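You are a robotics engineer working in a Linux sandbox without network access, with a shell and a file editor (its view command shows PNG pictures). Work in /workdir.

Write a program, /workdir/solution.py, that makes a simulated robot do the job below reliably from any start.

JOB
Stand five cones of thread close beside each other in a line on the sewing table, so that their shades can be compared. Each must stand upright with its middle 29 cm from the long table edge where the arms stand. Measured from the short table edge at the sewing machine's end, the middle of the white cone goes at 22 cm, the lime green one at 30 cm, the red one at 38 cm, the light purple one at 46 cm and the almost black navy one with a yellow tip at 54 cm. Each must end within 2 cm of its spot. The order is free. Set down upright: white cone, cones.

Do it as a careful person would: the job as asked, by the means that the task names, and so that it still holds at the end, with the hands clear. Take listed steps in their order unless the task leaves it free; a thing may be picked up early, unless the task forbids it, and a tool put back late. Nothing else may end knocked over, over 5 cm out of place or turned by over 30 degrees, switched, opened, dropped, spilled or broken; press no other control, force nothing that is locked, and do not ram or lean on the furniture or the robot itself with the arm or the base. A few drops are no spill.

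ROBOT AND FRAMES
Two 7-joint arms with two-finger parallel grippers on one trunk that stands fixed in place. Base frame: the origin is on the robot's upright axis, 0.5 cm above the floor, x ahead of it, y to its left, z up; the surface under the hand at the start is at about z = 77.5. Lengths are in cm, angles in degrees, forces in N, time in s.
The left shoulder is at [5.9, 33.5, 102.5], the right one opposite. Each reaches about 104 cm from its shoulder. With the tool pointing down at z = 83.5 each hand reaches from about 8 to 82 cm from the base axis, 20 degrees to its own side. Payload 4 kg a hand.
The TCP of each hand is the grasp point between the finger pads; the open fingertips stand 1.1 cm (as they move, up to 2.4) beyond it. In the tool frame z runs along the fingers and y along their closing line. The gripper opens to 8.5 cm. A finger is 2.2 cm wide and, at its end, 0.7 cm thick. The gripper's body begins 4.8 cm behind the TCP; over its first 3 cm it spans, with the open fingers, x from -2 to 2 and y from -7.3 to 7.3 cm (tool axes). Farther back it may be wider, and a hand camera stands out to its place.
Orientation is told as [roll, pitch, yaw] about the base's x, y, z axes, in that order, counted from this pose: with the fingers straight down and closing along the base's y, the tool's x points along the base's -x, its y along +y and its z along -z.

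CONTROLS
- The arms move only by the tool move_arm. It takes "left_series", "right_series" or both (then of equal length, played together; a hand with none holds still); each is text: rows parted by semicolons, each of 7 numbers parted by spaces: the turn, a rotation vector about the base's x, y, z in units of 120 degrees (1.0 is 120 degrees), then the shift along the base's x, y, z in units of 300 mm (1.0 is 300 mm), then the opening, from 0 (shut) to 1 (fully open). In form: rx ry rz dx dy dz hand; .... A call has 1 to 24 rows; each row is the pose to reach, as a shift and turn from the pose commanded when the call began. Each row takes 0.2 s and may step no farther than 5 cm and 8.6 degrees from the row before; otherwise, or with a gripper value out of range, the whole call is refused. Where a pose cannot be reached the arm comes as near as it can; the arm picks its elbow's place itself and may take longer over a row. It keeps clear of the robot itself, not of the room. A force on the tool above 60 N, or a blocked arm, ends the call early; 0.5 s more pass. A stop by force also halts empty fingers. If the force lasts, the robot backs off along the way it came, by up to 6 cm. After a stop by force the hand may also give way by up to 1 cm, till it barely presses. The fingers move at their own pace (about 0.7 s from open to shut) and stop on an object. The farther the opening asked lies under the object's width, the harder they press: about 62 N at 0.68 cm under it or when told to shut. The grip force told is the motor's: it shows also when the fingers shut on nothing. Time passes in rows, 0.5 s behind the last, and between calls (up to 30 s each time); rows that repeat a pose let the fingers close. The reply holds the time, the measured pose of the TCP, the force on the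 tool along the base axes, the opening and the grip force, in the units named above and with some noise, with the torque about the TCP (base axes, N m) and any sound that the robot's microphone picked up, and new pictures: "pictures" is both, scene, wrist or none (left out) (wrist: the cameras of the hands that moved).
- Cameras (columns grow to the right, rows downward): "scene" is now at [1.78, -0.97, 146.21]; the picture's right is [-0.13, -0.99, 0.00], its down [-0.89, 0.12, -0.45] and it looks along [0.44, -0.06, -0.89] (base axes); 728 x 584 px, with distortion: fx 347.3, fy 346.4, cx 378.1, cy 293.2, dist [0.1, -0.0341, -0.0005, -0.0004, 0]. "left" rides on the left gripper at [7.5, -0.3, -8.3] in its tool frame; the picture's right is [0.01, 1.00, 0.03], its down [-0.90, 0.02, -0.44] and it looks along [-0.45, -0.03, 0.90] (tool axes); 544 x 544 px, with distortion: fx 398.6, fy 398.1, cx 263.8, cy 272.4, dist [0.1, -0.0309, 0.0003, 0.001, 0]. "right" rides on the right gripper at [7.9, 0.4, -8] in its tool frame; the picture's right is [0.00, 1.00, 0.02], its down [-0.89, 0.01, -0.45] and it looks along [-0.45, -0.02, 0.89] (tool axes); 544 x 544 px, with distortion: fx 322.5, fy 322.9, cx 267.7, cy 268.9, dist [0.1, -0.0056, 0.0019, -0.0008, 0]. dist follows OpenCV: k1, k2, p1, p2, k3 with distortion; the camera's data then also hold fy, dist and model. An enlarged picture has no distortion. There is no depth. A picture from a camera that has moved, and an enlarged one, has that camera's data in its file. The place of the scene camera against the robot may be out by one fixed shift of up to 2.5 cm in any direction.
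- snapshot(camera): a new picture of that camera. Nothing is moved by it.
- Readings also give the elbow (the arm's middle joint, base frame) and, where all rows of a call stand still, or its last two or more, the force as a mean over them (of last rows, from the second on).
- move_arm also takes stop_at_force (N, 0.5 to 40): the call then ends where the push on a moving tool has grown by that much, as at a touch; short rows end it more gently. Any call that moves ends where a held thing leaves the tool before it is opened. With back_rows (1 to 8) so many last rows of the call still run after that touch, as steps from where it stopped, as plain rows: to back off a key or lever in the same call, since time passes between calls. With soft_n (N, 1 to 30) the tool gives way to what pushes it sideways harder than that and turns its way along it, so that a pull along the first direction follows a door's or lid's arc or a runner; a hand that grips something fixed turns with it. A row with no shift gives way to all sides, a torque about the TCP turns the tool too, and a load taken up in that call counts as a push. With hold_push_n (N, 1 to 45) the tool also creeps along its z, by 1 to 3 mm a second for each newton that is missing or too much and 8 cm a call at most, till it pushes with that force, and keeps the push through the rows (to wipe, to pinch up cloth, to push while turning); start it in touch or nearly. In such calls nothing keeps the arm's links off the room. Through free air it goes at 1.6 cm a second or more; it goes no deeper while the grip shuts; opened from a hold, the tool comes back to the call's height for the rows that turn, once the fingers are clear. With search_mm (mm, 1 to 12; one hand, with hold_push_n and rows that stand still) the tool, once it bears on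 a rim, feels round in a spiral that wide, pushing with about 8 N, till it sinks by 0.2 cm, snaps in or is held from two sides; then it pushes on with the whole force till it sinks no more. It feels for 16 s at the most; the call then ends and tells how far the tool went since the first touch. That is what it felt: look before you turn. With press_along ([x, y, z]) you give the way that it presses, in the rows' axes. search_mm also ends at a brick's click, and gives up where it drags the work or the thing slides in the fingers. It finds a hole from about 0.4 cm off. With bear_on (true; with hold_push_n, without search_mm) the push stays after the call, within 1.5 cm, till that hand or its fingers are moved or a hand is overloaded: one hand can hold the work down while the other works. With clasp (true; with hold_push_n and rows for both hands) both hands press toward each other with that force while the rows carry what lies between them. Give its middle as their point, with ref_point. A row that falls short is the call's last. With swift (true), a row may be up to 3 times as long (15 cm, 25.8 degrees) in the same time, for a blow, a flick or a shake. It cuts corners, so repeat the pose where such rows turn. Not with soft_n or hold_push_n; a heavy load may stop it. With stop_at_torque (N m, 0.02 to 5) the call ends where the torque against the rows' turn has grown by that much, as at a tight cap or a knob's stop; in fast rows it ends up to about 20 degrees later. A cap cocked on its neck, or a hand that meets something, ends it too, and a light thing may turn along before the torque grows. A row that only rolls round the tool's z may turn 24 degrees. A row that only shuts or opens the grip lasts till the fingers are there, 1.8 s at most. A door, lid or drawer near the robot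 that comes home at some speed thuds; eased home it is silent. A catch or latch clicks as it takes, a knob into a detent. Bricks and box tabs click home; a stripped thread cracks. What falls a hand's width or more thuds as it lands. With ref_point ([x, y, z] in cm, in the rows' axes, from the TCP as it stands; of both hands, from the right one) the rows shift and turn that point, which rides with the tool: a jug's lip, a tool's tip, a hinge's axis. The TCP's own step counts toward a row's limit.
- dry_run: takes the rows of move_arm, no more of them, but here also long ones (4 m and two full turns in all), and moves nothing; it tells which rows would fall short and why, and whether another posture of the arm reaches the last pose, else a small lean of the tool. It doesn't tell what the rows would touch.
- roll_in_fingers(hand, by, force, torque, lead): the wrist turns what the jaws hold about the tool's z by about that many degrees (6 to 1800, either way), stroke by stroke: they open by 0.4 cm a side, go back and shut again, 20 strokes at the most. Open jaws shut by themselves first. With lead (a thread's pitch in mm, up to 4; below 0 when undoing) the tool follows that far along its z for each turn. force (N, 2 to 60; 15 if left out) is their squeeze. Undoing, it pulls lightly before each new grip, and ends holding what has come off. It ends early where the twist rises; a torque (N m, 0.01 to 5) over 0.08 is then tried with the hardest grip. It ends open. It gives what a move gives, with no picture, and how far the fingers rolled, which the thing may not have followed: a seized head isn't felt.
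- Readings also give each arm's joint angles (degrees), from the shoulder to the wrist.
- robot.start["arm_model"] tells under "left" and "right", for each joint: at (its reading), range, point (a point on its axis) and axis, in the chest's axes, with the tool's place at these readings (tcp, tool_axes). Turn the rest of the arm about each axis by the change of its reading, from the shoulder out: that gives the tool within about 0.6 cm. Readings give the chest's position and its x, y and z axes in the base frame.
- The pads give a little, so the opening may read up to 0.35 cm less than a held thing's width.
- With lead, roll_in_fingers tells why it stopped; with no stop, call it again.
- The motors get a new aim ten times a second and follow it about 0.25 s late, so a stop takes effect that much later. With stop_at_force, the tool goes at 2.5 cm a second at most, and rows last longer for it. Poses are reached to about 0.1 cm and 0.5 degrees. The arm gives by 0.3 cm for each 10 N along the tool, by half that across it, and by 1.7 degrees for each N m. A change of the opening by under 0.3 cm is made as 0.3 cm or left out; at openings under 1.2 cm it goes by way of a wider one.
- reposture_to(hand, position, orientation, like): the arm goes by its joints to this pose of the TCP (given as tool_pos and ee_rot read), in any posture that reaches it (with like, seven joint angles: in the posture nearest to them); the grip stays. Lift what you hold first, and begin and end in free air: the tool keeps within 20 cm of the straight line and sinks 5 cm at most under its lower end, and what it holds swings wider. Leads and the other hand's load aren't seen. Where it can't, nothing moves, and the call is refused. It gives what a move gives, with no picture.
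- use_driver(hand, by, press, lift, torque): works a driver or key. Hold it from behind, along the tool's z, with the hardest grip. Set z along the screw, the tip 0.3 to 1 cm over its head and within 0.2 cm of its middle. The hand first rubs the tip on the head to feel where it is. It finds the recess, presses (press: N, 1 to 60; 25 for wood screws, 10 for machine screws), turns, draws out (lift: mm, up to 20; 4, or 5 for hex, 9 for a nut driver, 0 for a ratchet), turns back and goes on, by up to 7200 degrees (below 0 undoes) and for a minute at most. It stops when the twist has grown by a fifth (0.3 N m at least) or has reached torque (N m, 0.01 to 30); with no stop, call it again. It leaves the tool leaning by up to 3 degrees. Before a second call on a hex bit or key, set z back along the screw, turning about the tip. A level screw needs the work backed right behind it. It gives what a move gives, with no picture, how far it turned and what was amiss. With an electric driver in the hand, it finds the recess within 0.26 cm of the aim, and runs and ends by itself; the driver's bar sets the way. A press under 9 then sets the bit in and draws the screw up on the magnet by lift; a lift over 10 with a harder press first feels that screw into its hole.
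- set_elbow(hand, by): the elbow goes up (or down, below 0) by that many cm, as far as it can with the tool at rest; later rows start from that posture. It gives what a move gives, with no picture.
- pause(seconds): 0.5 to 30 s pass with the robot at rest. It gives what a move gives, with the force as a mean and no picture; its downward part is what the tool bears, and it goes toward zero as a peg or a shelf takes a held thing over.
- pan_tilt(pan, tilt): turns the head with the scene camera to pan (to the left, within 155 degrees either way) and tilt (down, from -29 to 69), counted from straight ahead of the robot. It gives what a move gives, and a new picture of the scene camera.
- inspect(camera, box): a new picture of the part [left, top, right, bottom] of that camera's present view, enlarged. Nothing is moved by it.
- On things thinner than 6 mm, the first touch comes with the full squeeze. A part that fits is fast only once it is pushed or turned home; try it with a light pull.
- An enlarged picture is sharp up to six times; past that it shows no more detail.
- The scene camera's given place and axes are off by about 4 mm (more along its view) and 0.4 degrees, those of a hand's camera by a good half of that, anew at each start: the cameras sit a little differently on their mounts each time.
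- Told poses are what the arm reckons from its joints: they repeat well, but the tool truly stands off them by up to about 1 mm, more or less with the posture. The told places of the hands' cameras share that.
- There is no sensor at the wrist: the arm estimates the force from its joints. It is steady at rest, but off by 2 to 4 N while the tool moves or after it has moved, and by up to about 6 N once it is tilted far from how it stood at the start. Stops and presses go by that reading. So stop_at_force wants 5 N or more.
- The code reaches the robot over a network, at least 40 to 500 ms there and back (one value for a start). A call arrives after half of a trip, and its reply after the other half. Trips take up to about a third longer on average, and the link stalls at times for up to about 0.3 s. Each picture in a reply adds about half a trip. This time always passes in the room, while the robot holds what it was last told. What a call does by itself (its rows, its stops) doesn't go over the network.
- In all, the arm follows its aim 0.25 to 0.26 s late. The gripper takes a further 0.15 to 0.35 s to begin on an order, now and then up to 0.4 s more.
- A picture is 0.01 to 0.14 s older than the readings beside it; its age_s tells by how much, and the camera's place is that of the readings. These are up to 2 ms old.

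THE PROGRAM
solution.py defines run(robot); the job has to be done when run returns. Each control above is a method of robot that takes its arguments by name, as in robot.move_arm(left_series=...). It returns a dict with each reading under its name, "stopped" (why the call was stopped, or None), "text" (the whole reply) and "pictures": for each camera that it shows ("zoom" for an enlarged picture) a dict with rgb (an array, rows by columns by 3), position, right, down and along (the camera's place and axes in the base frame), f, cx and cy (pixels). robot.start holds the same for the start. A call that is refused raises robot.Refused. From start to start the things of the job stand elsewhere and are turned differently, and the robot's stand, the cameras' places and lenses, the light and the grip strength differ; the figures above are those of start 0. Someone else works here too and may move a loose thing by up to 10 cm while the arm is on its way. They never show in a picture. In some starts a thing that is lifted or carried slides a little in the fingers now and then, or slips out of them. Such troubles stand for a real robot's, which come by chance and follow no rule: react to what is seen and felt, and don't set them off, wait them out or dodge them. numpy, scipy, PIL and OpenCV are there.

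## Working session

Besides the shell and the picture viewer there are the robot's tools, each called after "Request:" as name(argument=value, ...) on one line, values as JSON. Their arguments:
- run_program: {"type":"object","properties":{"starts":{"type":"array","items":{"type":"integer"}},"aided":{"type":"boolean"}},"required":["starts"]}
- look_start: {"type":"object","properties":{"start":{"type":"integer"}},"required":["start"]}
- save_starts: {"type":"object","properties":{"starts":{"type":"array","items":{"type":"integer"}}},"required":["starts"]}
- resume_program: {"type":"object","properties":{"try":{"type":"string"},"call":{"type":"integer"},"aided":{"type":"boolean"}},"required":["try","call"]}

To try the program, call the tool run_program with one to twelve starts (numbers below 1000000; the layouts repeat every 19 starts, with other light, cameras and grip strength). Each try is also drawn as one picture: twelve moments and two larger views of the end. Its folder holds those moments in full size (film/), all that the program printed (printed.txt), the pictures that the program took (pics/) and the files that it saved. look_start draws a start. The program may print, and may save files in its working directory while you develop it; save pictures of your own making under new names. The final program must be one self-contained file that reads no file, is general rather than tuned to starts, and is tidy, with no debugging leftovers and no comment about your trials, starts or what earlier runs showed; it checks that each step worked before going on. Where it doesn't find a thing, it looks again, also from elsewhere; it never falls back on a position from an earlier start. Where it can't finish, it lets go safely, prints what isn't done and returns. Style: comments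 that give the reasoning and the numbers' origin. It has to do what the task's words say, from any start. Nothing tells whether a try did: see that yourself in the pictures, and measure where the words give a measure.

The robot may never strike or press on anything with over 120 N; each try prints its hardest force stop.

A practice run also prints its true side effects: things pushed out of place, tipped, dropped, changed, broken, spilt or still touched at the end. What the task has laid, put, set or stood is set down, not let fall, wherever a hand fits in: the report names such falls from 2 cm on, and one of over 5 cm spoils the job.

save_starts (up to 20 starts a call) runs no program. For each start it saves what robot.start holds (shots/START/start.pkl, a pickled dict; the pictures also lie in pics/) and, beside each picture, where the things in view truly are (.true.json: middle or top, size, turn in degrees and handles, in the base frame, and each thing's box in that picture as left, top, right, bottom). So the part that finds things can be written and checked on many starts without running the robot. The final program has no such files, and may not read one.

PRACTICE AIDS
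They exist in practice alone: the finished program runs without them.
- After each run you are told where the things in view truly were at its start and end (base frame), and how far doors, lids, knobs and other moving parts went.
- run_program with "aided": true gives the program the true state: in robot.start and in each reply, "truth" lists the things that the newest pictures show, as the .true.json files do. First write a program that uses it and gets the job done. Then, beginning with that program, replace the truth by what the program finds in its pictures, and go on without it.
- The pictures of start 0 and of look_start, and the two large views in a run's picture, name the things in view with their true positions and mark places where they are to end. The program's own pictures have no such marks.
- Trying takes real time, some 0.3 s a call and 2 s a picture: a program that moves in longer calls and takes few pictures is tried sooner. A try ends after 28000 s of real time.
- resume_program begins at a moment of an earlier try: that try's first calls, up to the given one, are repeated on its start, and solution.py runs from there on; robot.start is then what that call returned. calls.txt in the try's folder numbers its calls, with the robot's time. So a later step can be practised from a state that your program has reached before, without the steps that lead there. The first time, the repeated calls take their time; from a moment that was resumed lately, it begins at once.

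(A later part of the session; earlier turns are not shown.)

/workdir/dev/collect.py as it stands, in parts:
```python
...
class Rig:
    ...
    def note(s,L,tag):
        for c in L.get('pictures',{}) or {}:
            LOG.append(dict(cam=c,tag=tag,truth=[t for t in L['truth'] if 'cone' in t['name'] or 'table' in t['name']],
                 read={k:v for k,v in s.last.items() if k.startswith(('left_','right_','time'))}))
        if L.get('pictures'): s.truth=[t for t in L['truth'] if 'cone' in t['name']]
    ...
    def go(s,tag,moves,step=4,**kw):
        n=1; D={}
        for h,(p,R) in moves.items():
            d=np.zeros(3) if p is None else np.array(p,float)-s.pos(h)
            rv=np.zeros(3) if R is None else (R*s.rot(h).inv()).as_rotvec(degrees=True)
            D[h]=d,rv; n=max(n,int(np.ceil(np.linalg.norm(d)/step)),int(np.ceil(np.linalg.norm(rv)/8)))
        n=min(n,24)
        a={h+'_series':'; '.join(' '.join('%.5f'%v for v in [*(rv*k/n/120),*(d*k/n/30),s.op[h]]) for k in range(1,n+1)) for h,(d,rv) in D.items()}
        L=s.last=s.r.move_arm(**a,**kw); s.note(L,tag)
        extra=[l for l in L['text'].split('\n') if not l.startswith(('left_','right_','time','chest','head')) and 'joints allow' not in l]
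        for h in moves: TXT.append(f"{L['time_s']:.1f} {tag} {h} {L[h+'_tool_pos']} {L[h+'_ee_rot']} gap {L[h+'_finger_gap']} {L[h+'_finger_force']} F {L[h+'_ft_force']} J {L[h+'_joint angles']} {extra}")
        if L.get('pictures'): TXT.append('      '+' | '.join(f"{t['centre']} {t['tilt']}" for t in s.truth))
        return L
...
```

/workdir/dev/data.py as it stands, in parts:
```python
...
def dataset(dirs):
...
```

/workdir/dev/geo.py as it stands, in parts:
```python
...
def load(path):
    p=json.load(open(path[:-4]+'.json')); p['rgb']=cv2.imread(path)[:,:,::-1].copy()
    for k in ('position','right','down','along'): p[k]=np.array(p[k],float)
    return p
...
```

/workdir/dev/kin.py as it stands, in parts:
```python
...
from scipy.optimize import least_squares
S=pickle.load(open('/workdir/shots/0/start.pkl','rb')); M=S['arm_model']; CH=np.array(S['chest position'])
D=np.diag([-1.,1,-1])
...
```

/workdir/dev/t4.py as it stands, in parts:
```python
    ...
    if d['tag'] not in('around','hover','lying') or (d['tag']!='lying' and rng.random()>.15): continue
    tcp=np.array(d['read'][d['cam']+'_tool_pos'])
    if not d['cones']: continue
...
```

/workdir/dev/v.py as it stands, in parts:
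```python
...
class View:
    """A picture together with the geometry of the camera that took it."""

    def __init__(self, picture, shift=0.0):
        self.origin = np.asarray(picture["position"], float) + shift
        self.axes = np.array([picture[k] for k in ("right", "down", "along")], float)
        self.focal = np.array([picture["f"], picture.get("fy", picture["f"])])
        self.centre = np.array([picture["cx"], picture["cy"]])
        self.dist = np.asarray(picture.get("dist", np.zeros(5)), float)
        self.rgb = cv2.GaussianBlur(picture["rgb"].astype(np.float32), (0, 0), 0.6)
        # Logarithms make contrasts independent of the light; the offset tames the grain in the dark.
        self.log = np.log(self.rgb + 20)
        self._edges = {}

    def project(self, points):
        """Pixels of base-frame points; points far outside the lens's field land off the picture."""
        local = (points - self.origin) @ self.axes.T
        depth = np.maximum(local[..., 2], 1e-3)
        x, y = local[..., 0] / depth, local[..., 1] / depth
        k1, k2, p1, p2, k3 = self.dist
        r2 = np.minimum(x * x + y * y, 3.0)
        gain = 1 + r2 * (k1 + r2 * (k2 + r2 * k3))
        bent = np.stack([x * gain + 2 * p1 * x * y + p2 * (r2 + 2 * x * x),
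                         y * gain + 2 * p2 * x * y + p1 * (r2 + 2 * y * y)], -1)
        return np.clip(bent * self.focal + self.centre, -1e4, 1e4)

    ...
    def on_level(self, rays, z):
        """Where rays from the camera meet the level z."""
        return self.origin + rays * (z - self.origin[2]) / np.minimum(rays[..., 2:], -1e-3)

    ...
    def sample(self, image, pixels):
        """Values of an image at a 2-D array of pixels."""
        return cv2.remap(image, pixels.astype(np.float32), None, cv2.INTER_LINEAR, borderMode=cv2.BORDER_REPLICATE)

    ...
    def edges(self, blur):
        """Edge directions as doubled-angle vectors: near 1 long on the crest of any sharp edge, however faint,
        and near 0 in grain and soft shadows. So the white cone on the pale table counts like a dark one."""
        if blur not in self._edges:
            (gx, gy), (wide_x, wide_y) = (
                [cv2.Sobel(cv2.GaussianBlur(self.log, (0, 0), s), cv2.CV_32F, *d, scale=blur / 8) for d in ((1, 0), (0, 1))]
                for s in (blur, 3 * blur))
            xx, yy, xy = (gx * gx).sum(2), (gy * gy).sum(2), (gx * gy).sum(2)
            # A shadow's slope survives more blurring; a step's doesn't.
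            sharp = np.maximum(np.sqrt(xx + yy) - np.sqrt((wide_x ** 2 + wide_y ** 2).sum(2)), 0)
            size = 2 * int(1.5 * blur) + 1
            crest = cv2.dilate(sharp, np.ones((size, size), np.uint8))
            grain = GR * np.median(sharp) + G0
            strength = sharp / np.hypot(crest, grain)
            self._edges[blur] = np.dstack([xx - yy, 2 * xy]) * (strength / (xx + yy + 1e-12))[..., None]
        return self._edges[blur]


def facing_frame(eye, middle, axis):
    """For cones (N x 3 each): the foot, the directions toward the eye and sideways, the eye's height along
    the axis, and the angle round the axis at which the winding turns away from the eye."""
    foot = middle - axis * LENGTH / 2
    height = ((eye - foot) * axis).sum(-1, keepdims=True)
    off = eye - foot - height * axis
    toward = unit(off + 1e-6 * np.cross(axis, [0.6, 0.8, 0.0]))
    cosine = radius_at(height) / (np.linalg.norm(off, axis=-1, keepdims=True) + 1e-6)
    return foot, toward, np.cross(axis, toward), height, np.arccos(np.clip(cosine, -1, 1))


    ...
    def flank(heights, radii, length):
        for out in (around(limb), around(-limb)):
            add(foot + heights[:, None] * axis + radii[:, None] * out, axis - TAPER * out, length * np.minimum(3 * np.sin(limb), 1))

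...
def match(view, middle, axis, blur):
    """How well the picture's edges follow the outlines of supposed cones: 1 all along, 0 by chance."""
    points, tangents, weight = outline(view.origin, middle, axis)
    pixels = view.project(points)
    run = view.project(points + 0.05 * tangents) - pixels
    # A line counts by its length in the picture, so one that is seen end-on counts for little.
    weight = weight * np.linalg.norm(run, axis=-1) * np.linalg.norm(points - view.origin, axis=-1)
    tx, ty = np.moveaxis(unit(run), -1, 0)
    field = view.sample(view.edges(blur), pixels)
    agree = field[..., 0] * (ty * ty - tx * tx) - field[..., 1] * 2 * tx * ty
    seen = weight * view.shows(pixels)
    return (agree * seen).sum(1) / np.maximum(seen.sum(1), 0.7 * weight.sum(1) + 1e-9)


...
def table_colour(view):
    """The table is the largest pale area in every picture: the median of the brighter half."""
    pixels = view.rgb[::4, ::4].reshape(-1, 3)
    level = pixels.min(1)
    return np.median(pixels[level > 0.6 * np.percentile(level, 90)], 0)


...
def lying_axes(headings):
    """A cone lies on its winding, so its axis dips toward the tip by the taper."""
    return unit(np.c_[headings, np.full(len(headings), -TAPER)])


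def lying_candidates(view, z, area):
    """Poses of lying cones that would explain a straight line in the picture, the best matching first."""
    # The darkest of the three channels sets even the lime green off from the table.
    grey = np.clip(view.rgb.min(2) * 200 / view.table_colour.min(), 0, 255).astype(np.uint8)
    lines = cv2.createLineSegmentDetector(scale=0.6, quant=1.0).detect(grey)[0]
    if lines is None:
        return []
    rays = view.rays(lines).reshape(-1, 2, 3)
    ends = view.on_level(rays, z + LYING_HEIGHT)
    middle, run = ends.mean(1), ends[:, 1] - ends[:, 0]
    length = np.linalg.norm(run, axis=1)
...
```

View /workdir/dev/a.png

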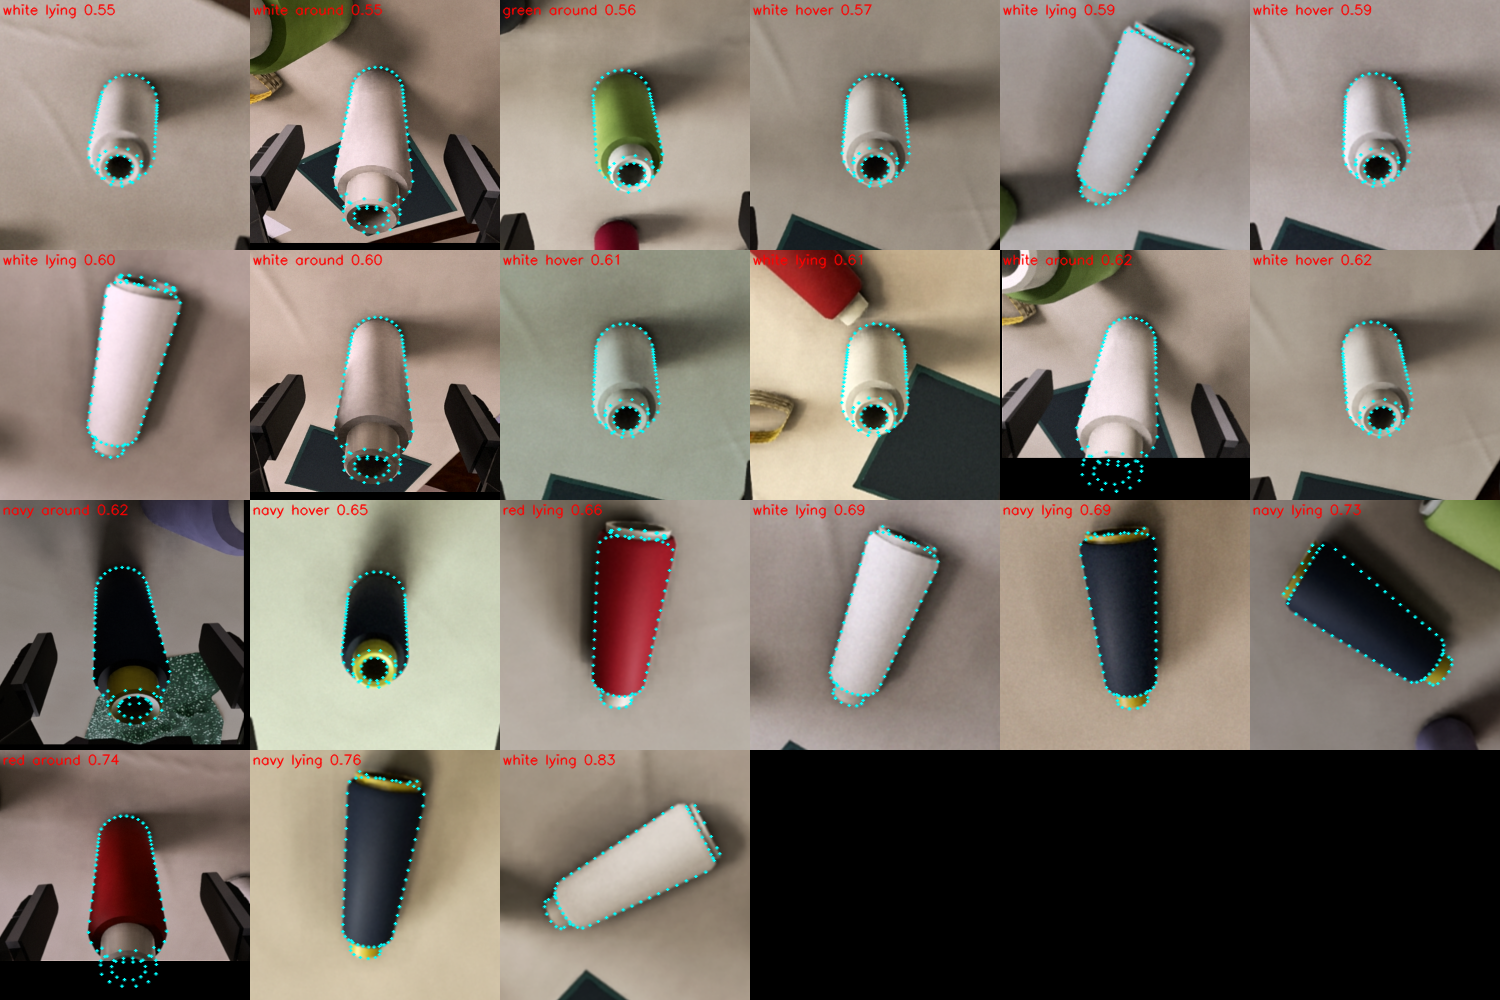

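```bash
cd /workdir && cat > dev/sol.py <<'EOF'
"""Stand five cones of thread in a line on the sewing table.

The hand cameras measure the table's height and its two edges, which fixes the five spots. Then, round by
round, the robot looks at all cones, takes one that is not on its spot, carries it low round the others and
sets it down by touch. A cone that lies is stood up on a free place first. Whatever goes wrong in a round, the
hand lets go and withdraws, and the next round starts from a fresh look; the last look is the final check.

Lengths are in cm and angles in degrees, in the base frame, unless a comment says otherwise.
"""
from collections import namedtuple

import cv2
import numpy as np
from scipy.spatial.transform import Rotation

UP = np.array([0.0, 0.0, 1.0])

# The job: distances from the short edge at the sewing machine's end and from the long edge at the robot.
SPOT_ALONG = {"white": 22, "lime green": 30, "red": 38, "light purple": 46, "navy": 54}
SPOT_INWARD = 29
ON_SPOT = 1.1       # of the 2 cm allowed, the rest is kept for the cameras' error on the table's edges
MAX_ROUNDS = 24     # five do when nothing goes wrong

# The cones' shape, measured on an enlarged side view. Heights count from the foot.
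LENGTH = 11.4
WIND_LOW, WIND_HIGH = 0.9, 9.7      # the straight part of the winding
R_LOW, R_HIGH = 2.18, 1.75          # its radius at both ends
TAPER = (R_LOW - R_HIGH) / (WIND_HIGH - WIND_LOW)
ROUNDING = 0.45                     # of the winding's shoulders
R_TIP, R_HOLE = 1.07, 0.65          # the bare tube at the tip, outside and inside
R_FOOT, R_BORE = 1.78, 1.4          # the same at the foot
LYING_HEIGHT = 1.95                 # of the middle of a cone that lies on its winding

# Measured colours, as mean and spread of logarithms relative to the table's colour:
# the winding's brightness, its red over green, its blue over green, and the tip's blue over green.
SHADES = {
    "white": ((-0.1, 0.0, -0.02, -0.05), (0.3, 0.06, 0.07, 0.2)),
    "lime green": ((-0.8, -0.22, -0.68, -0.05), (0.45, 0.12, 0.22, 0.2)),
    "red": ((-1.8, 1.6, 0.35, -0.05), (0.5, 0.4, 0.45, 0.25)),
    "light purple": ((-0.8, 0.06, 0.28, -0.05), (0.35, 0.08, 0.09, 0.2)),
    "navy": ((-2.0, -0.14, 0.28, -1.2), (0.55, 0.14, 0.2, 0.35)),
}
# A true cone's outline matches by 0.5 to 0.8, chance edges by about 0.2.
GOOD_MATCH = 0.35

SIDE = {"left": 1, "right": -1}
FULL_GAP = 8.5
WORK_GAP = 6.6      # 1.3 cm of room on each side of the winding, yet narrow enough between neighbours
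HELD_GAP = (3.2, 4.5)   # what the winding measures between the pads, anywhere along it
GRIP_HEIGHT = 8.0   # of the TCP on a standing cone: the pads hold the winding, the tip stays 1.4 cm off the palm
BACK_OFF = 9.5      # along the tool from a grip: the fingertips are then 5 cm over a standing cone
CARRY_LIFT = 2.5    # over the cloth cuttings and a little sliding, yet no far fall should a cone slip
HIGH_LIFT = LENGTH + 2.5    # over the other cones, only where no low way is free
FREE_HEIGHT = 28    # over the table: reposturing may sink 5 cm, and the bottle behind the line is 21 cm tall
CLEAR_DEPTH = 49    # from the long edge; beyond it stand the bottle and the machine, so nothing low goes there
CLEARANCE = 1.5     # wanted between what moves and other cones: twice the cameras' worst error

# A pose is (x, y, z, lean about x, lean about y, spin): the tool is spun about the vertical, then leaned.
# These are the left hand's; the right one's are mirrored. With a spin of 90 the last joint is far from its
# ends and the fingers close across the line. The lean makes the camera look straight down.
LOOK_POSE = (43, 31, 118, -28, 0, 90)       # sees this hand's half of the table and is out of the other's way
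EDGE_POSE = (36, 41, 107, -24, 0, 90)       # closer to the long edge and the corner, for accuracy
SEARCH_POSES = ((52, 16, 116, -28, 0, 90), (34, 16, 116, -28, 0, 90), (50, 48, 116, -28, 0, 90), (45, 66, 112, -15, 0, 90))
POSTURE = (-31, 11, -15, 77, -25, 100, 104)     # either arm's joints at the look pose, elbow up, by the arm model

Cone = namedtuple("Cone", "middle axis match")
Plan = namedtuple("Plan", "hand grip rest place")


class Mishap(Exception):
    """A step didn't go as planned."""


def unit(v):
    return v / (np.linalg.norm(v, axis=-1, keepdims=True) + 1e-9)


def apart(a, b):
    """Distance as seen from above."""
    return np.linalg.norm(a[..., :2] - b[..., :2], axis=-1)


def stands(cone):
    return cone.axis[2] > 0.9


def radius_at(height):
    return R_LOW - TAPER * (height - WIND_LOW)


# ---------------------------------------------------------------------------------------------- pictures

class View:
    """A picture together with the geometry of the camera that took it."""

    def __init__(self, picture, shift=0.0):
        self.origin = np.asarray(picture["position"], float) + shift
        self.axes = np.array([picture[k] for k in ("right", "down", "along")], float)
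        self.focal = np.array([picture["f"], picture.get("fy", picture["f"])])
        self.centre = np.array([picture["cx"], picture["cy"]])
        self.dist = np.asarray(picture.get("dist", np.zeros(5)), float)
        self.rgb = cv2.GaussianBlur(picture["rgb"].astype(np.float32), (0, 0), 0.6)
        self.size = np.array(self.rgb.shape[1::-1])
        # Logarithms make contrasts independent of the light; the offset tames the grain in the dark.
        self.log = np.log(self.rgb + 20)
        # The table is the largest pale area in every picture.
        pixels = self.rgb[::4, ::4].reshape(-1, 3)
        paleness = pixels.min(1)
        self.table_colour = np.median(pixels[paleness >= 0.6 * np.percentile(paleness, 90)], 0)
        self._edges = {}

    def project(self, points):
        """Pixels of base-frame points; points far outside the lens's field land off the picture."""
        local = (points - self.origin) @ self.axes.T
        depth = np.maximum(local[..., 2], 1e-3)
        x, y = local[..., 0] / depth, local[..., 1] / depth
        k1, k2, p1, p2, k3 = self.dist
        r2 = np.minimum(x * x + y * y, 3.0)
        gain = 1 + r2 * (k1 + r2 * (k2 + r2 * k3))
        bent = np.stack([x * gain + 2 * p1 * x * y + p2 * (r2 + 2 * x * x),
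                         y * gain + 2 * p2 * x * y + p1 * (r2 + 2 * y * y)], -1)
        return np.clip(bent * self.focal + self.centre, -1e4, 1e4)

    def rays(self, pixels):
        lens = np.array([[self.focal[0], 0, self.centre[0]], [0, self.focal[1], self.centre[1]], [0, 0, 1]])
        flat = cv2.undistortPoints(np.asarray(pixels, float).reshape(-1, 1, 2), lens, self.dist)[:, 0]
        return unit(np.c_[flat, np.ones(len(flat))] @ self.axes)

    def on_level(self, rays, z):
        """Where rays from the camera meet the level z."""
        return self.origin + rays * (z - self.origin[2]) / np.minimum(rays[..., 2:], -1e-3)

    def shows(self, pixels):
        return ((pixels >= 1) & (pixels <= self.size - 2)).all(-1)

    def pixels_per_cm(self, point):
        return self.focal[0] / max((point - self.origin) @ self.axes[2], 1.0)

    def plan_view(self, image, z, step):
        """An image laid out on the level z, as far as the arms reach: points, values and where they are seen."""
        corners = self.on_level(self.rays(self.size * np.array([[0, 0], [0, 1], [1, 0], [1, 1]])), z)[:, :2]
        low = np.clip(corners.min(0), (5, -90), (75, 60))
        high = np.clip(corners.max(0), low + 5, (80, 65))
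        x, y = np.meshgrid(np.arange(low[0], high[0], step), np.arange(low[1], high[1], step), indexing="ij")
        points = np.dstack([x, y, np.full_like(x, z)])
        pixels = self.project(points)
        return points, sample(image, pixels), self.shows(pixels)

    def edges(self, blur):
        """Edge directions as doubled-angle vectors: near 1 long on the crest of any sharp edge, however faint,
        and near 0 in grain and soft shadows. So the white cone on the pale table counts like a dark one."""
        if blur not in self._edges:
            (gx, gy), (wide_x, wide_y) = (
                [cv2.Sobel(smooth, cv2.CV_32F, *d, scale=blur / 8) for d in ((1, 0), (0, 1))]
                for smooth in (cv2.GaussianBlur(self.log, (0, 0), s) for s in (blur, 3 * blur)))
            xx, yy, xy = (gx * gx).sum(2), (gy * gy).sum(2), (gx * gy).sum(2)
            # A shadow's slope survives more blurring; a step's doesn't.
            sharp = np.maximum(np.sqrt(xx + yy) - np.sqrt((wide_x ** 2 + wide_y ** 2).sum(2)), 0)
            size = 2 * int(1.5 * blur) + 1
            crest = cv2.dilate(sharp, np.ones((size, size), np.uint8))
            grain = 6 * np.median(sharp) + 0.004    # most pixels lie on no edge, so the median tells the grain
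            strength = sharp / np.hypot(crest, grain)
            self._edges[blur] = np.dstack([xx - yy, 2 * xy]) * (strength / (xx + yy + 1e-12))[..., None]
        return self._edges[blur]


def sample(image, pixels):
    """Values of an image at a 2-D array of pixels."""
    return cv2.remap(image, pixels.astype(np.float32), None, cv2.INTER_LINEAR, borderMode=cv2.BORDER_REPLICATE)


# ---------------------------------------------------------------------------------------------- finding cones

def facing_frame(eye, middle, axis):
    """For cones (N x 3 each): the foot, the directions toward the eye and sideways, the eye's height along
    the axis, and the angle (rad) round the axis at which the winding turns away from the eye."""
    foot = middle - axis * LENGTH / 2
    height = ((eye - foot) * axis).sum(-1, keepdims=True)
    off = eye - foot - height * axis
    toward = unit(off + 1e-4 * np.cross(axis, [0.6, 0.8, 0.0]))     # defined also for an eye on the axis
    cosine = radius_at(height) / (np.linalg.norm(off, axis=-1, keepdims=True) + 1e-6)
    return foot, toward, np.cross(axis, toward), height, np.arccos(np.clip(cosine, -1, 1))


def outline(eye, middle, axis):
    """Points (N x P x 3), tangents and lengths of the edges that cones show to an eye."""
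    foot, toward, side, height, limb = facing_frame(eye, middle, axis)
    rise = (unit(eye - middle) * axis).sum(-1, keepdims=True)
    foot, toward, side, axis = (v[:, None] for v in (foot, toward, side, axis))
    whole = np.ones_like(limb)
    parts = []

    def around(angle):
        return np.cos(angle)[..., None] * toward + np.sin(angle)[..., None] * side

    def add(points, tangents, length):
        parts.append((points, np.broadcast_to(tangents, points.shape),
                      np.broadcast_to(length / points.shape[1], points.shape[:2])))

    def flanks(heights, radii, length):
        for out in (around(limb), around(-limb)):
            add(foot + heights[:, None] * axis + radii[:, None] * out, axis - TAPER * out,
                length * np.minimum(3 * np.sin(limb), 1))

    def shoulder(h, near):
        half = np.where(near, limb, np.pi - limb)
        out = around(np.where(near, 0, np.pi) + half * np.linspace(-0.9, 0.9, 10))
        core = foot + h * axis + (radius_at(h) - ROUNDING) * out
        sight = unit(eye - core)
        normal = unit(np.cross(np.cross(axis, out), sight))
        normal *= np.sign((normal * out).sum(-1, keepdims=True))
        add(core + ROUNDING * normal, np.cross(normal, sight), 2 * half * radius_at(h))

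    def circle(h, r, near_half, far_half):
        for start, shown in ((0, near_half), (np.pi, far_half)):
            out = around(start + whole * np.linspace(-0.4, 0.4, 5) * np.pi)
            add(foot + h * axis + r * out, np.cross(axis, out), shown * np.pi * r)

    heights = np.linspace(WIND_LOW + 0.3, WIND_HIGH - 0.3, 12)
    flanks(heights, radius_at(heights), WIND_HIGH - WIND_LOW)
    flanks(np.array([LENGTH - 0.8, LENGTH - 0.3]), np.full(2, R_TIP), 1.0)
    shoulder(WIND_LOW, height > WIND_LOW)
    shoulder(WIND_HIGH, height < WIND_HIGH)
    # The tube's ends show their mouths only to an eye some 20 degrees past them; from above, the foot is hidden.
    tip_mouth, foot_mouth = rise > 0.35, rise < -0.35
    circle(LENGTH - 0.1, R_TIP, whole, tip_mouth)
    circle(LENGTH - 0.1, R_HOLE, tip_mouth, tip_mouth)
    circle(0.0, R_FOOT, rise < 0.5, foot_mouth)
    circle(0.0, R_BORE, foot_mouth, foot_mouth)
    return [np.concatenate(p, 1) for p in zip(*parts)]


def match(view, middle, axis, blur):
    """How well the picture's edges follow the outlines of supposed cones: 1 all along, 0 by chance."""
    points, tangents, length = outline(view.origin, middle, axis)
    pixels = view.project(points)
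    run = unit(view.project(points + 0.05 * tangents) - pixels)
    # A line counts by its foreshortened length, so one that is seen end-on counts for little.
    weight = length * np.linalg.norm(np.cross(tangents, unit(points - view.origin)), axis=-1)
    field = sample(view.edges(blur), pixels)
    agree = field[..., 0] * (run[..., 1] ** 2 - run[..., 0] ** 2) - field[..., 1] * 2 * run[..., 0] * run[..., 1]
    seen = weight * view.shows(pixels)
    # The tip of a cone in the hand may be off the picture; more than that counts against a pose.
    return (agree * seen).sum(1) / np.maximum(seen.sum(1), 0.8 * weight.sum(1) + 1e-9)


def fit(view, middle, axis, shifts, turns=()):
    """The best matching cone near a guess. shifts (cm) and turns (rotation vectors, rad) span the freedom and
    its likely size. A shrinking random search that keeps several poses, lest it lock on a neighbouring edge."""
    moves = np.array([np.r_[s, 0, 0, 0] for s in shifts] + [np.r_[0, 0, 0, t] for t in turns])
    # The model is true to under a millimetre, so the edges are blurred by that much; at first by twice that.
    blur = float(np.clip(round(0.07 * view.pixels_per_cm(middle)), 1, 3))
    middles, axes, kept = middle[None], axis[None], 6
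    rng = np.random.default_rng(0)
    for k in range(8):
        parent = np.arange(15 * len(moves) ** 2 + kept) % len(middles)
        step = 0.65 ** k * rng.normal(size=(len(parent), len(moves))) @ moves
        step[:kept] = 0
        middles, axes = middles[parent] + step[:, :3], unit(axes[parent] + np.cross(step[:, 3:], axes[parent]))
        scores = match(view, middles, axes, blur * (2 if k < 2 else 1))
        best = np.argsort(-scores)[:kept]
        middles, axes = middles[best], axes[best]
    return Cone(middles[0], axes[0], float(scores.max()))


def shade_features(view, cone):
    """The figures of SHADES for a cone in a picture."""
    foot, toward, side, _, _ = facing_frame(view.origin, cone.middle[None], cone.axis[None])
    rise = unit(view.origin - cone.middle) @ cone.axis

    def colour(heights, radii, half_angle):
        angle = np.linspace(-half_angle, half_angle, 7)[:, None]
        out = np.cos(angle) * toward + np.sin(angle) * side
        points = foot + np.reshape(heights, (-1, 1, 1)) * cone.axis + np.reshape(radii, (-1, 1, 1)) * out
        ratios = (sample(view.rgb, view.project(points)) + 6) / (view.table_colour + 6)
        return np.median(np.log(ratios), (0, 1))

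    heights = np.linspace(2.5, 8.5, 7)
    # From straight above only the winding's upper shoulder shows.
    body = colour(heights, radius_at(heights), 0.8) if rise < 0.975 else colour(WIND_HIGH + 0.3, [1.4, 1.6], 1.8)
    tip = colour(LENGTH, (R_TIP + R_HOLE) / 2, 2.7) if rise > 0.6 else colour(LENGTH - 0.5, R_TIP, 0.6)
    return np.array([body.mean(), body[0] - body[1], body[2] - body[1], tip[2] - tip[1]])


def name_cones(view, cones):
    """Of fitted cones, the best for each colour. One that is over five spreads from every shade is no cone."""
    named = {}
    for cone in cones:
        features = shade_features(view, cone)
        off = {colour: np.linalg.norm((features - mean) / spread) for colour, (mean, spread) in SHADES.items()}
        colour = min(off, key=off.get)
        merit = cone.match - 0.03 * off[colour]
        if cone.match > GOOD_MATCH and off[colour] < 5 and merit > named.get(colour, (0,))[0]:
            named[colour] = merit, cone
    return {colour: cone for colour, (_, cone) in named.items()}


def standing_cones(view, table_z):
    """Standing cones by colour. Each shows a dark hole in a bright ring at the level of the tips."""
    step = 0.12
    # Red and green carry both the white and the yellow tubes.
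    points, plan, seen = view.plan_view(view.log[..., :2].mean(2), table_z + LENGTH, step)
    fine, hole = (cv2.GaussianBlur(plan, (0, 0), blur / step) for blur in (0.08, 0.25))
    angles = np.arange(12) * np.pi / 6
    offsets = np.round((R_TIP + R_HOLE) / 2 / step * np.c_[np.cos(angles), np.sin(angles)]).astype(int)
    contrast = np.min([np.roll(fine, offset, (0, 1)) for offset in offsets], 0) - hole
    # Tips give a contrast of 0.6 to 1.9.
    peaks = (contrast > 0.4) & (contrast == cv2.dilate(contrast, np.ones((15, 15), np.uint8))) & seen
    tips = points[peaks][np.argsort(-contrast[peaks])[:10]]
    return name_cones(view, [fit(view, tip - UP * LENGTH / 2, UP, 0.12 * np.eye(3)[:2]) for tip in tips])


def lying_axis(heading):
    """A cone lies on its winding, so its axis dips toward the tip by the taper."""
    return unit(unit(heading * [1, 1, 0]) - TAPER * UP)


def fit_lying(view, middle, axis):
    return fit(view, middle, axis, [0.6 * axis * [1, 1, 0], 0.25 * np.cross(UP, axis)], [0.04 * UP])


def lying_cones(view, table, known):
    """Lying cones by colour, away from the known cones. Each straight line is tried as a cone's flank."""
    # The darkest of the three channels sets even the lime green off from the table.
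    grey = np.clip(view.rgb.min(2) * 200 / view.table_colour.min(), 0, 255).astype(np.uint8)
    lines = cv2.createLineSegmentDetector(scale=0.6, quant=1.0).detect(grey)[0]
    if lines is None:
        return {}
    rays = view.rays(lines).reshape(-1, 2, 3)
    ends = view.on_level(rays, table.z + LYING_HEIGHT)
    length = apart(ends[:, 0], ends[:, 1])
    keep = (length > 2.5) & (length < LENGTH + 2) & table.carries(ends.mean(1))
    if not keep.any():
        return {}
    centre, run = ends[keep].mean(1), unit(ends[keep, 1] - ends[keep, 0])
    # The plane through the line and the camera touches the cone, whose axis is one radius off that plane.
    normal = unit(np.cross(rays[keep, 0], rays[keep, 1])) * [1, 1, 0]
    across = LYING_HEIGHT * normal / np.maximum((normal ** 2).sum(1, keepdims=True), 0.3)
    guesses = [(centre + side * across + slide * run, lying_axis(way * run - side * TAPER * unit(across)))
               for side in (-1, 1) for way in (-1, 1) for slide in np.arange(-3, 3.1, 0.75)]
    scores = np.concatenate([match(view, middles, axes, 2.0) for middles, axes in guesses])
    middles, axes = (np.concatenate(part) for part in zip(*guesses))
    for cone in known:
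        # Seen from the side, a standing cone looks much like one that lies along its image on the table.
        for point in cone_spheres(cone)[:, :3]:
            scores[apart(middles, view.on_level(point - view.origin, table.z + LYING_HEIGHT)) < 2.2] = 0
    cones = []
    while len(cones) < 12 and scores.max() > 0.6 * GOOD_MATCH:
        middle, axis = middles[scores.argmax()], axes[scores.argmax()]
        cones.append(fit_lying(view, middle, axis))
        scores[(apart(middles, middle) < 2) & (axes @ axis > 0.8)] = 0
    return name_cones(view, [cone for cone in cones if table.carries(cone.middle)])


def tip_height(sightings):
    """The level at which the sight lines to each cone's tip meet. sightings: (view, cones by colour)."""
    levels = []
    for colour in SPOT_ALONG:
        lines = [(view.origin, unit(cones[colour].middle + UP * LENGTH / 2 - view.origin))
                 for view, cones in sightings if colour in cones]
        across = [np.eye(3) - np.outer(ray, ray) for _, ray in lines]
        # An eigenvalue of 0.015 stands for 10 degrees between two lines; less gives no depth.
        if len(lines) > 1 and np.linalg.eigvalsh(sum(across))[0] > 0.015:
            point = np.linalg.solve(sum(across), sum(m @ origin for m, (origin, _) in zip(across, lines)))
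            # Lines that miss each other mean the cone was moved in between.
            if max(np.linalg.norm(m @ (point - origin)) for m, (origin, _) in zip(across, lines)) < 0.8:
                levels.append(point[2])
    return np.median(levels) if len(levels) >= 2 else None


# ---------------------------------------------------------------------------------------------- the table

class Table:
    """The table's frame: from its near corner at the sewing machine's end, along the long edge and inward."""

    def __init__(self, corner, inward):
        self.corner, self.z = corner, corner[2]
        self.inward, self.along = inward, np.cross(inward, UP)
        self.heading = np.degrees(np.arctan2(inward[1], inward[0]))

    def point(self, along, inward):
        return self.corner + along * self.along + inward * self.inward

    def depth(self, points):
        return (points - self.corner) @ self.inward

    def carries(self, points):
        """Whether points lie over the part of the table that the hands may work on."""
        return ((points - self.corner) @ self.along > 0) & (self.depth(points) > 0) & (self.depth(points) < CLEAR_DEPTH)


def edge_points(view, z, axis, sign):
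    """Points where, going along a base axis in the sense of sign, something darker gives way to the table."""
    step, reach = 0.15, 5
    points, plan, seen = view.plan_view(view.log - np.log(view.table_colour + 20), z, step)
    level = cv2.GaussianBlur(plan[..., 2], (0, 0), 1.0)     # blue: floor and bench are brownish

    def ahead(image, count):
        return np.roll(image, -sign * count, axis)

    slope = ahead(level, 1) - ahead(level, -1)
    table_like = (np.ptp(plan, axis=2) < 0.2) & (level > -0.6)
    found = (ahead(level, reach) - ahead(level, -reach) > 0.3) & ahead(seen, reach) & ahead(seen, -reach)
    for count in (1, 2, 3):
        found &= (slope >= ahead(slope, count)) & (slope >= ahead(slope, -count)) & ahead(table_like, count * reach)
    return points[found]


def find_table(views, z):
    """The table from pictures of its two edges, or None if they don't show them meeting in a corner."""
    sets = []
    for axis, sign in ((0, 1), (1, -1)):
        points = [edge_points(view, z, axis, sign) for view in views]
        # A camera's error grows with its distance.
        weights = [np.linalg.norm(p - view.origin, axis=1) ** -2 for p, view in zip(points, views)]
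        sets.append((np.concatenate(points), np.concatenate(weights)))
    (long_points, long_weights), (short_points, short_weights) = sets
    if min(len(long_points), len(short_points)) < 100:
        return None
    band = 0.7      # the cameras disagree by up to that much

    def densest(offsets):
        offsets = np.sort(offsets)
        counts = np.searchsorted(offsets, offsets + band) - np.arange(len(offsets))
        return counts.max(), offsets[counts.argmax()] + band / 2

    # The robot faces the long edge, which is the longest straight run of such points.
    inward = max((np.array([np.cos(a), np.sin(a), 0]) for a in np.radians(np.arange(-20, 20, 0.25))),
                 key=lambda normal: densest(long_points @ normal)[0])
    on_long = np.abs(long_points @ inward - densest(long_points @ inward)[1]) < band
    slope, x0 = np.polyfit(long_points[on_long, 1], long_points[on_long, 0], 1, w=long_weights[on_long] ** 0.5)
    inward = unit(np.array([1, -slope, 0]))
    along = np.cross(inward, UP)
    # The short edge is square to it, where it ends.
    runs = long_points[on_long] @ along
    near_end = np.abs(short_points @ along - np.percentile(runs, 1)) < 6
    if np.ptp(runs) < 40 or near_end.sum() < 100:
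        return None
    on_short = np.abs(short_points @ along - densest(short_points[near_end] @ along)[1]) < band
    start = np.average(short_points[on_short] @ along, weights=short_weights[on_short])
    table = Table(x0 * inward[0] * inward + start * along + z * UP, inward)
    depths = np.percentile(table.depth(short_points[on_short]), (2, 98))
    return table if abs(depths[0]) < 6 and depths[1] > 15 else None


# ---------------------------------------------------------------------------------------------- poses and room

def mirrored(pose, hand):
    return np.array(pose, float) * [1, SIDE[hand], 1, SIDE[hand], 1, SIDE[hand]]


def rotation(poses):
    """The turn of poses from 'fingers down, closing along y'."""
    lean = np.concatenate([poses[..., 3:5], np.zeros_like(poses[..., 5:])], -1)
    return Rotation.from_rotvec(lean, degrees=True) * Rotation.from_rotvec(poses[..., 5:] * UP, degrees=True)


def tool_axes(poses):
    """The tool's x, y and z as columns."""
    return rotation(poses).as_matrix() * [-1, 1, -1]


def turn_between(a, b):
    """The shortest turn that takes the direction a to the direction b."""
    normal = np.cross(a, b)
    return Rotation.from_rotvec(unit(normal) * np.arctan2(np.linalg.norm(normal), a @ b))


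def make_pose(position, turn, near_spin):
    """The pose with that position and turn whose spin lies within half a turn of near_spin."""
    lean = turn_between(UP, turn.apply(UP))
    spin = (lean.inv() * turn).as_rotvec(degrees=True)[2]
    return np.r_[position, lean.as_rotvec(degrees=True)[:2], near_spin + (spin - near_spin + 180) % 360 - 180]


def shifted(pose, shift):
    return pose + np.r_[shift, 0, 0, 0]


def backed_off(pose):
    return shifted(pose, -BACK_OFF * tool_axes(pose)[:, 2])


def steps(path, step, turn_step):
    """Poses along a path, from after its first pose on, at most step and turn_step apart."""
    poses = []
    for a, b in zip(path, path[1:]):
        turn = np.linalg.norm(b[3:5] - a[3:5]) + abs(b[5] - a[5])
        count = int(np.ceil(max(np.linalg.norm(b[:3] - a[:3]) / step, turn / turn_step, 1)))
        poses.extend(a + (b - a) * k / count for k in range(1, count + 1))
    return np.array(poses)


def resting_pose(pose, cone, place, spin_by=0.0):
    """The pose that stands on a place the cone which is now held at pose, spun on by spin_by."""
    turn = Rotation.from_rotvec(spin_by * UP, degrees=True) * turn_between(cone.axis, UP)
    position = place + UP * LENGTH / 2 + turn.apply(pose[:3] - cone.middle)
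    return make_pose(position, turn * rotation(pose), pose[5] + spin_by)


def carried(cone, pose, new_pose):
    """Where a cone that is held at pose is once the hand is at new_pose."""
    turn = rotation(new_pose) * rotation(pose).inv()
    return cone._replace(middle=new_pose[:3] + turn.apply(cone.middle - pose[:3]), axis=turn.apply(cone.axis))


def cone_spheres(cone):
    """A cone as rows of x, y, z and radius."""
    heights = np.array([2.0, 3.7, 5.4, 7.1, 8.8, 10.4])
    return np.c_[cone.middle + (heights[:, None] - LENGTH / 2) * cone.axis, [*radius_at(heights[:-1]), 1.3]]


def hand_spheres(gap):
    """The hand in tool axes, by the gripper's given measures: pads, finger links, knuckles, the housing on the
    wrist (all on both sides), then the camera, the body and the wrist."""
    pad = gap / 2 + 0.1
    paired = [(0, pad, 0.9, 1.1), (0, pad + 0.2, -0.9, 1.2), (0, pad + 1.1, -3.2, 1.7), (0, 5.3, -6.5, 2.1),
              (0, 2, -6.8, 2.1), (5.5, 2.5, -15, 3)]
    single = [(7.8, 0, -8.8, 2.3), (0, 0, -10, 4), (0, 0, -15, 4.7), (0, 0, -22, 5), (0, 0, -30, 5.5)]
    return np.array(paired + [(x, -y, z, r) for x, y, z, r in paired] + single)


def grips(cone, hand, table):
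    """Ways to take a cone, as (cost, pose). The hand leans only about its closing line, so the pads always
    lie flat on the winding."""
    usual = table.heading + 90 * SIDE[hand]
    if stands(cone):
        position = cone.middle + UP * (GRIP_HEIGHT - LENGTH / 2)
        for spin_by in (0, -25, 25, -50, 50, -75, 75, 100):
            for lean in (0, -20, 20):
                spin = usual + SIDE[hand] * spin_by
                turn = Rotation.from_euler("yz", [lean, spin], degrees=True)
                yield abs(spin_by) / 10 + abs(lean), make_pose(position, turn, spin)
        return
    # A lying cone is taken near its centre of mass with the hand leaning over its tip; once the cone stands,
    # the hand leans the other way by the rest of the right angle. The TCP stays high enough for the pads'
    # corners, which reach 2.4 cm below it, to clear the table.
    heading = np.degrees(np.arctan2(cone.axis[1], cone.axis[0]))
    for height in (6.3, 4.8):
        position = (cone.middle + (height - LENGTH / 2) * cone.axis) * [1, 1, 0] + (table.z + 2.9) * UP
        for lean in (45, 35, 25, 12):
            for flip in (0, 180):
                turn = Rotation.from_euler("zyz", [flip, lean, heading], degrees=True)
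                pose = make_pose(position, turn, 150 * SIDE[hand])
                yield (45 - lean) / 3 + (6.3 - height) * 6 + abs(pose[5] - usual) / 30, pose


# ---------------------------------------------------------------------------------------------- the arms

class Arm:
    """One arm with its gripper and camera. Every move is checked against the readings."""

    def __init__(self, robot, hand):
        self.robot, self.hand = robot, hand
        self.reading = robot.start
        self.opening = 1.0
        model = robot.start["arm_model"][hand]
        shoulder, elbow, wrist = (np.array(model["point"][k]) for k in (1, 3, 5))
        self.shoulder = shoulder + robot.start["chest position"]
        self.links = [np.linalg.norm(d) for d in (elbow - shoulder, wrist - elbow, model["tcp"] - wrist)]

    @property
    def pose(self):
        turn = Rotation.from_euler("xyz", self.reading[self.hand + "_ee_rot"], degrees=True)
        # In the posture used here the last joint allows spins from about -30 to 330 (right hand: mirrored).
        return make_pose(self.reading[self.hand + "_tool_pos"], turn, 150 * SIDE[self.hand])

    @property
    def gap(self):
        return self.reading[self.hand + "_finger_gap"]

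    @property
    def holds(self):
        return self.opening == 0 and HELD_GAP[0] < self.gap < HELD_GAP[1]

    def view(self):
        return View(self.robot.snapshot(camera=self.hand)["pictures"][self.hand])

    def is_at(self, pose):
        turned = np.degrees((rotation(pose) * rotation(self.pose).inv()).magnitude())
        return np.linalg.norm(pose[:3] - self.pose[:3]) < 0.5 and turned < 2.5

    def series(self, poses):
        turns = (rotation(poses) * rotation(self.pose).inv()).as_rotvec(degrees=True) / 120
        rows = np.c_[turns, (poses[:, :3] - self.pose[:3]) / 30, np.full(len(poses), self.opening)]
        return {self.hand + "_series": "; ".join(" ".join(f"{v:.5f}" for v in row) for row in rows)}

    def drive(self, pose, step, **options):
        """Goes straight toward a pose by rows of step cm. Tells whether it got there without a stop."""
        poses = steps([self.pose, pose], step, 7.5)
        for rows in np.array_split(poses, int(np.ceil(len(poses) / 22))):
            self.reading = self.robot.move_arm(**self.series(rows), **options)
            if self.reading["stopped"] or "out of reach" in self.reading["text"]:
                break
        return not self.reading["stopped"] and self.is_at(pose)

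    def go(self, pose, step=3.5, **options):
        # One more try takes up what is left when the arm was still settling.
        if not self.drive(pose, step, **options) and (self.reading["stopped"] or not self.drive(pose, step, **options)):
            raise Mishap(self.reading["stopped"] or f"the {self.hand} hand fell short")

    def set_gap(self, gap):
        self.opening = gap / FULL_GAP
        self.reading = self.robot.move_arm(**{self.hand + "_series": f"0 0 0 0 0 0 {self.opening:.3f}"})

    def reposture(self, pose):
        """Goes by the joints to a pose high over the table, in the posture from which the table is best reached."""
        if self.is_at(pose):
            return
        request = dict(hand=self.hand, position=pose[:3].tolist(), like=list(POSTURE),
                       orientation=rotation(pose).as_euler("xyz", degrees=True).tolist())
        try:
            self.reading = self.robot.reposture_to(**request)
        except self.robot.Refused:
            self.drive(pose, 3.5)

    def suits(self, pose):
        """A quick estimate of whether the arm, elbow up, reaches a pose with room at its joints."""
        upper, fore, hand = self.links
        pointing = tool_axes(pose)[:, 2]
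        to_wrist = pose[:3] - hand * pointing - self.shoulder
        span, ahead = np.linalg.norm(to_wrist), unit(to_wrist)
        # At 24.3 cm the elbow is at its end; the wrist bends by 117 degrees at most.
        if not 25.5 < span < upper + fore - 2:
            return False
        part = (upper ** 2 - fore ** 2 + span ** 2) / (2 * span)
        to_elbow = part * ahead + np.sqrt(upper ** 2 - part ** 2) * unit(UP - ahead[2] * ahead)
        return unit(to_wrist - to_elbow) @ pointing > np.cos(np.radians(110))

    def reaches(self, path):
        """Whether the arm can follow a path from where it is."""
        poses = steps([self.pose, *path], 100, 60)
        try:
            return "every row is in reach" in self.robot.dry_run(**self.series(poses))["text"]
        except self.robot.Refused:
            return False


# ---------------------------------------------------------------------------------------------- the job

class Job:
    def __init__(self, robot):
        self.robot = robot
        self.arms = {hand: Arm(robot, hand) for hand in SIDE}
        self.table = None
        self.scene_shift = np.zeros(3)
        self.cones = {}         # by colour, as last seen
        self.settled = {}       # where the overview saw cones that a close look found on their spots

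    # ---- looking

    def measure_table(self):
        """Finds the table's height and edges with the hand cameras, from more places if need be."""
        self.robot.pan_tilt(pan=0, tilt=58)
        for arm in self.arms.values():
            arm.drive(shifted(arm.pose, UP * max(0, EDGE_POSE[2] + 3 - arm.pose[2])), 3.5)
        z = 78.0    # the job's figure, within about 1 cm; it only serves to recognise the tips
        sightings = []
        for count, pose in enumerate((EDGE_POSE, LOOK_POSE, *SEARCH_POSES[:3])):
            for arm in self.arms.values():
                arm.reposture(mirrored(pose, arm.hand))
            self.robot.pause(seconds=0.5)
            views = [arm.view() for arm in self.arms.values()]
            sightings += [(view, standing_cones(view, z)) for view in views]
            self.withdraw_from_search(count > 1)
            level = tip_height(sightings) if count else None
            if level is not None and abs(level - LENGTH - z) < 3:
                self.table = find_table([view for view, _ in sightings], level - LENGTH)
                if self.table:
                    return self.align_scene_camera(views)
        raise Mishap("the table's height and edges weren't found")

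    def withdraw_from_search(self, needed):
        if needed:
            for arm in self.arms.values():
                arm.reposture(mirrored(LOOK_POSE, arm.hand))

    def scene_view(self):
        """The scene camera's picture of the work area, enlarged so that the tips' holes show."""
        whole = View(self.robot.snapshot(camera="scene")["pictures"]["scene"]) if not hasattr(self, "box") else None
        if whole:
            corners = [self.table.point(along, inward) + UP * height
                       for along in (0, 88) for inward in (0, 40) for height in (0, LENGTH)]
            pixels = np.clip(whole.project(np.array(corners)), 0, whole.size - 1)
            self.box = [int(v) for v in (*pixels.min(0), *pixels.max(0))]
        return View(self.robot.inspect(camera="scene", box=self.box)["pictures"]["zoom"], self.scene_shift)

    def align_scene_camera(self, hand_views):
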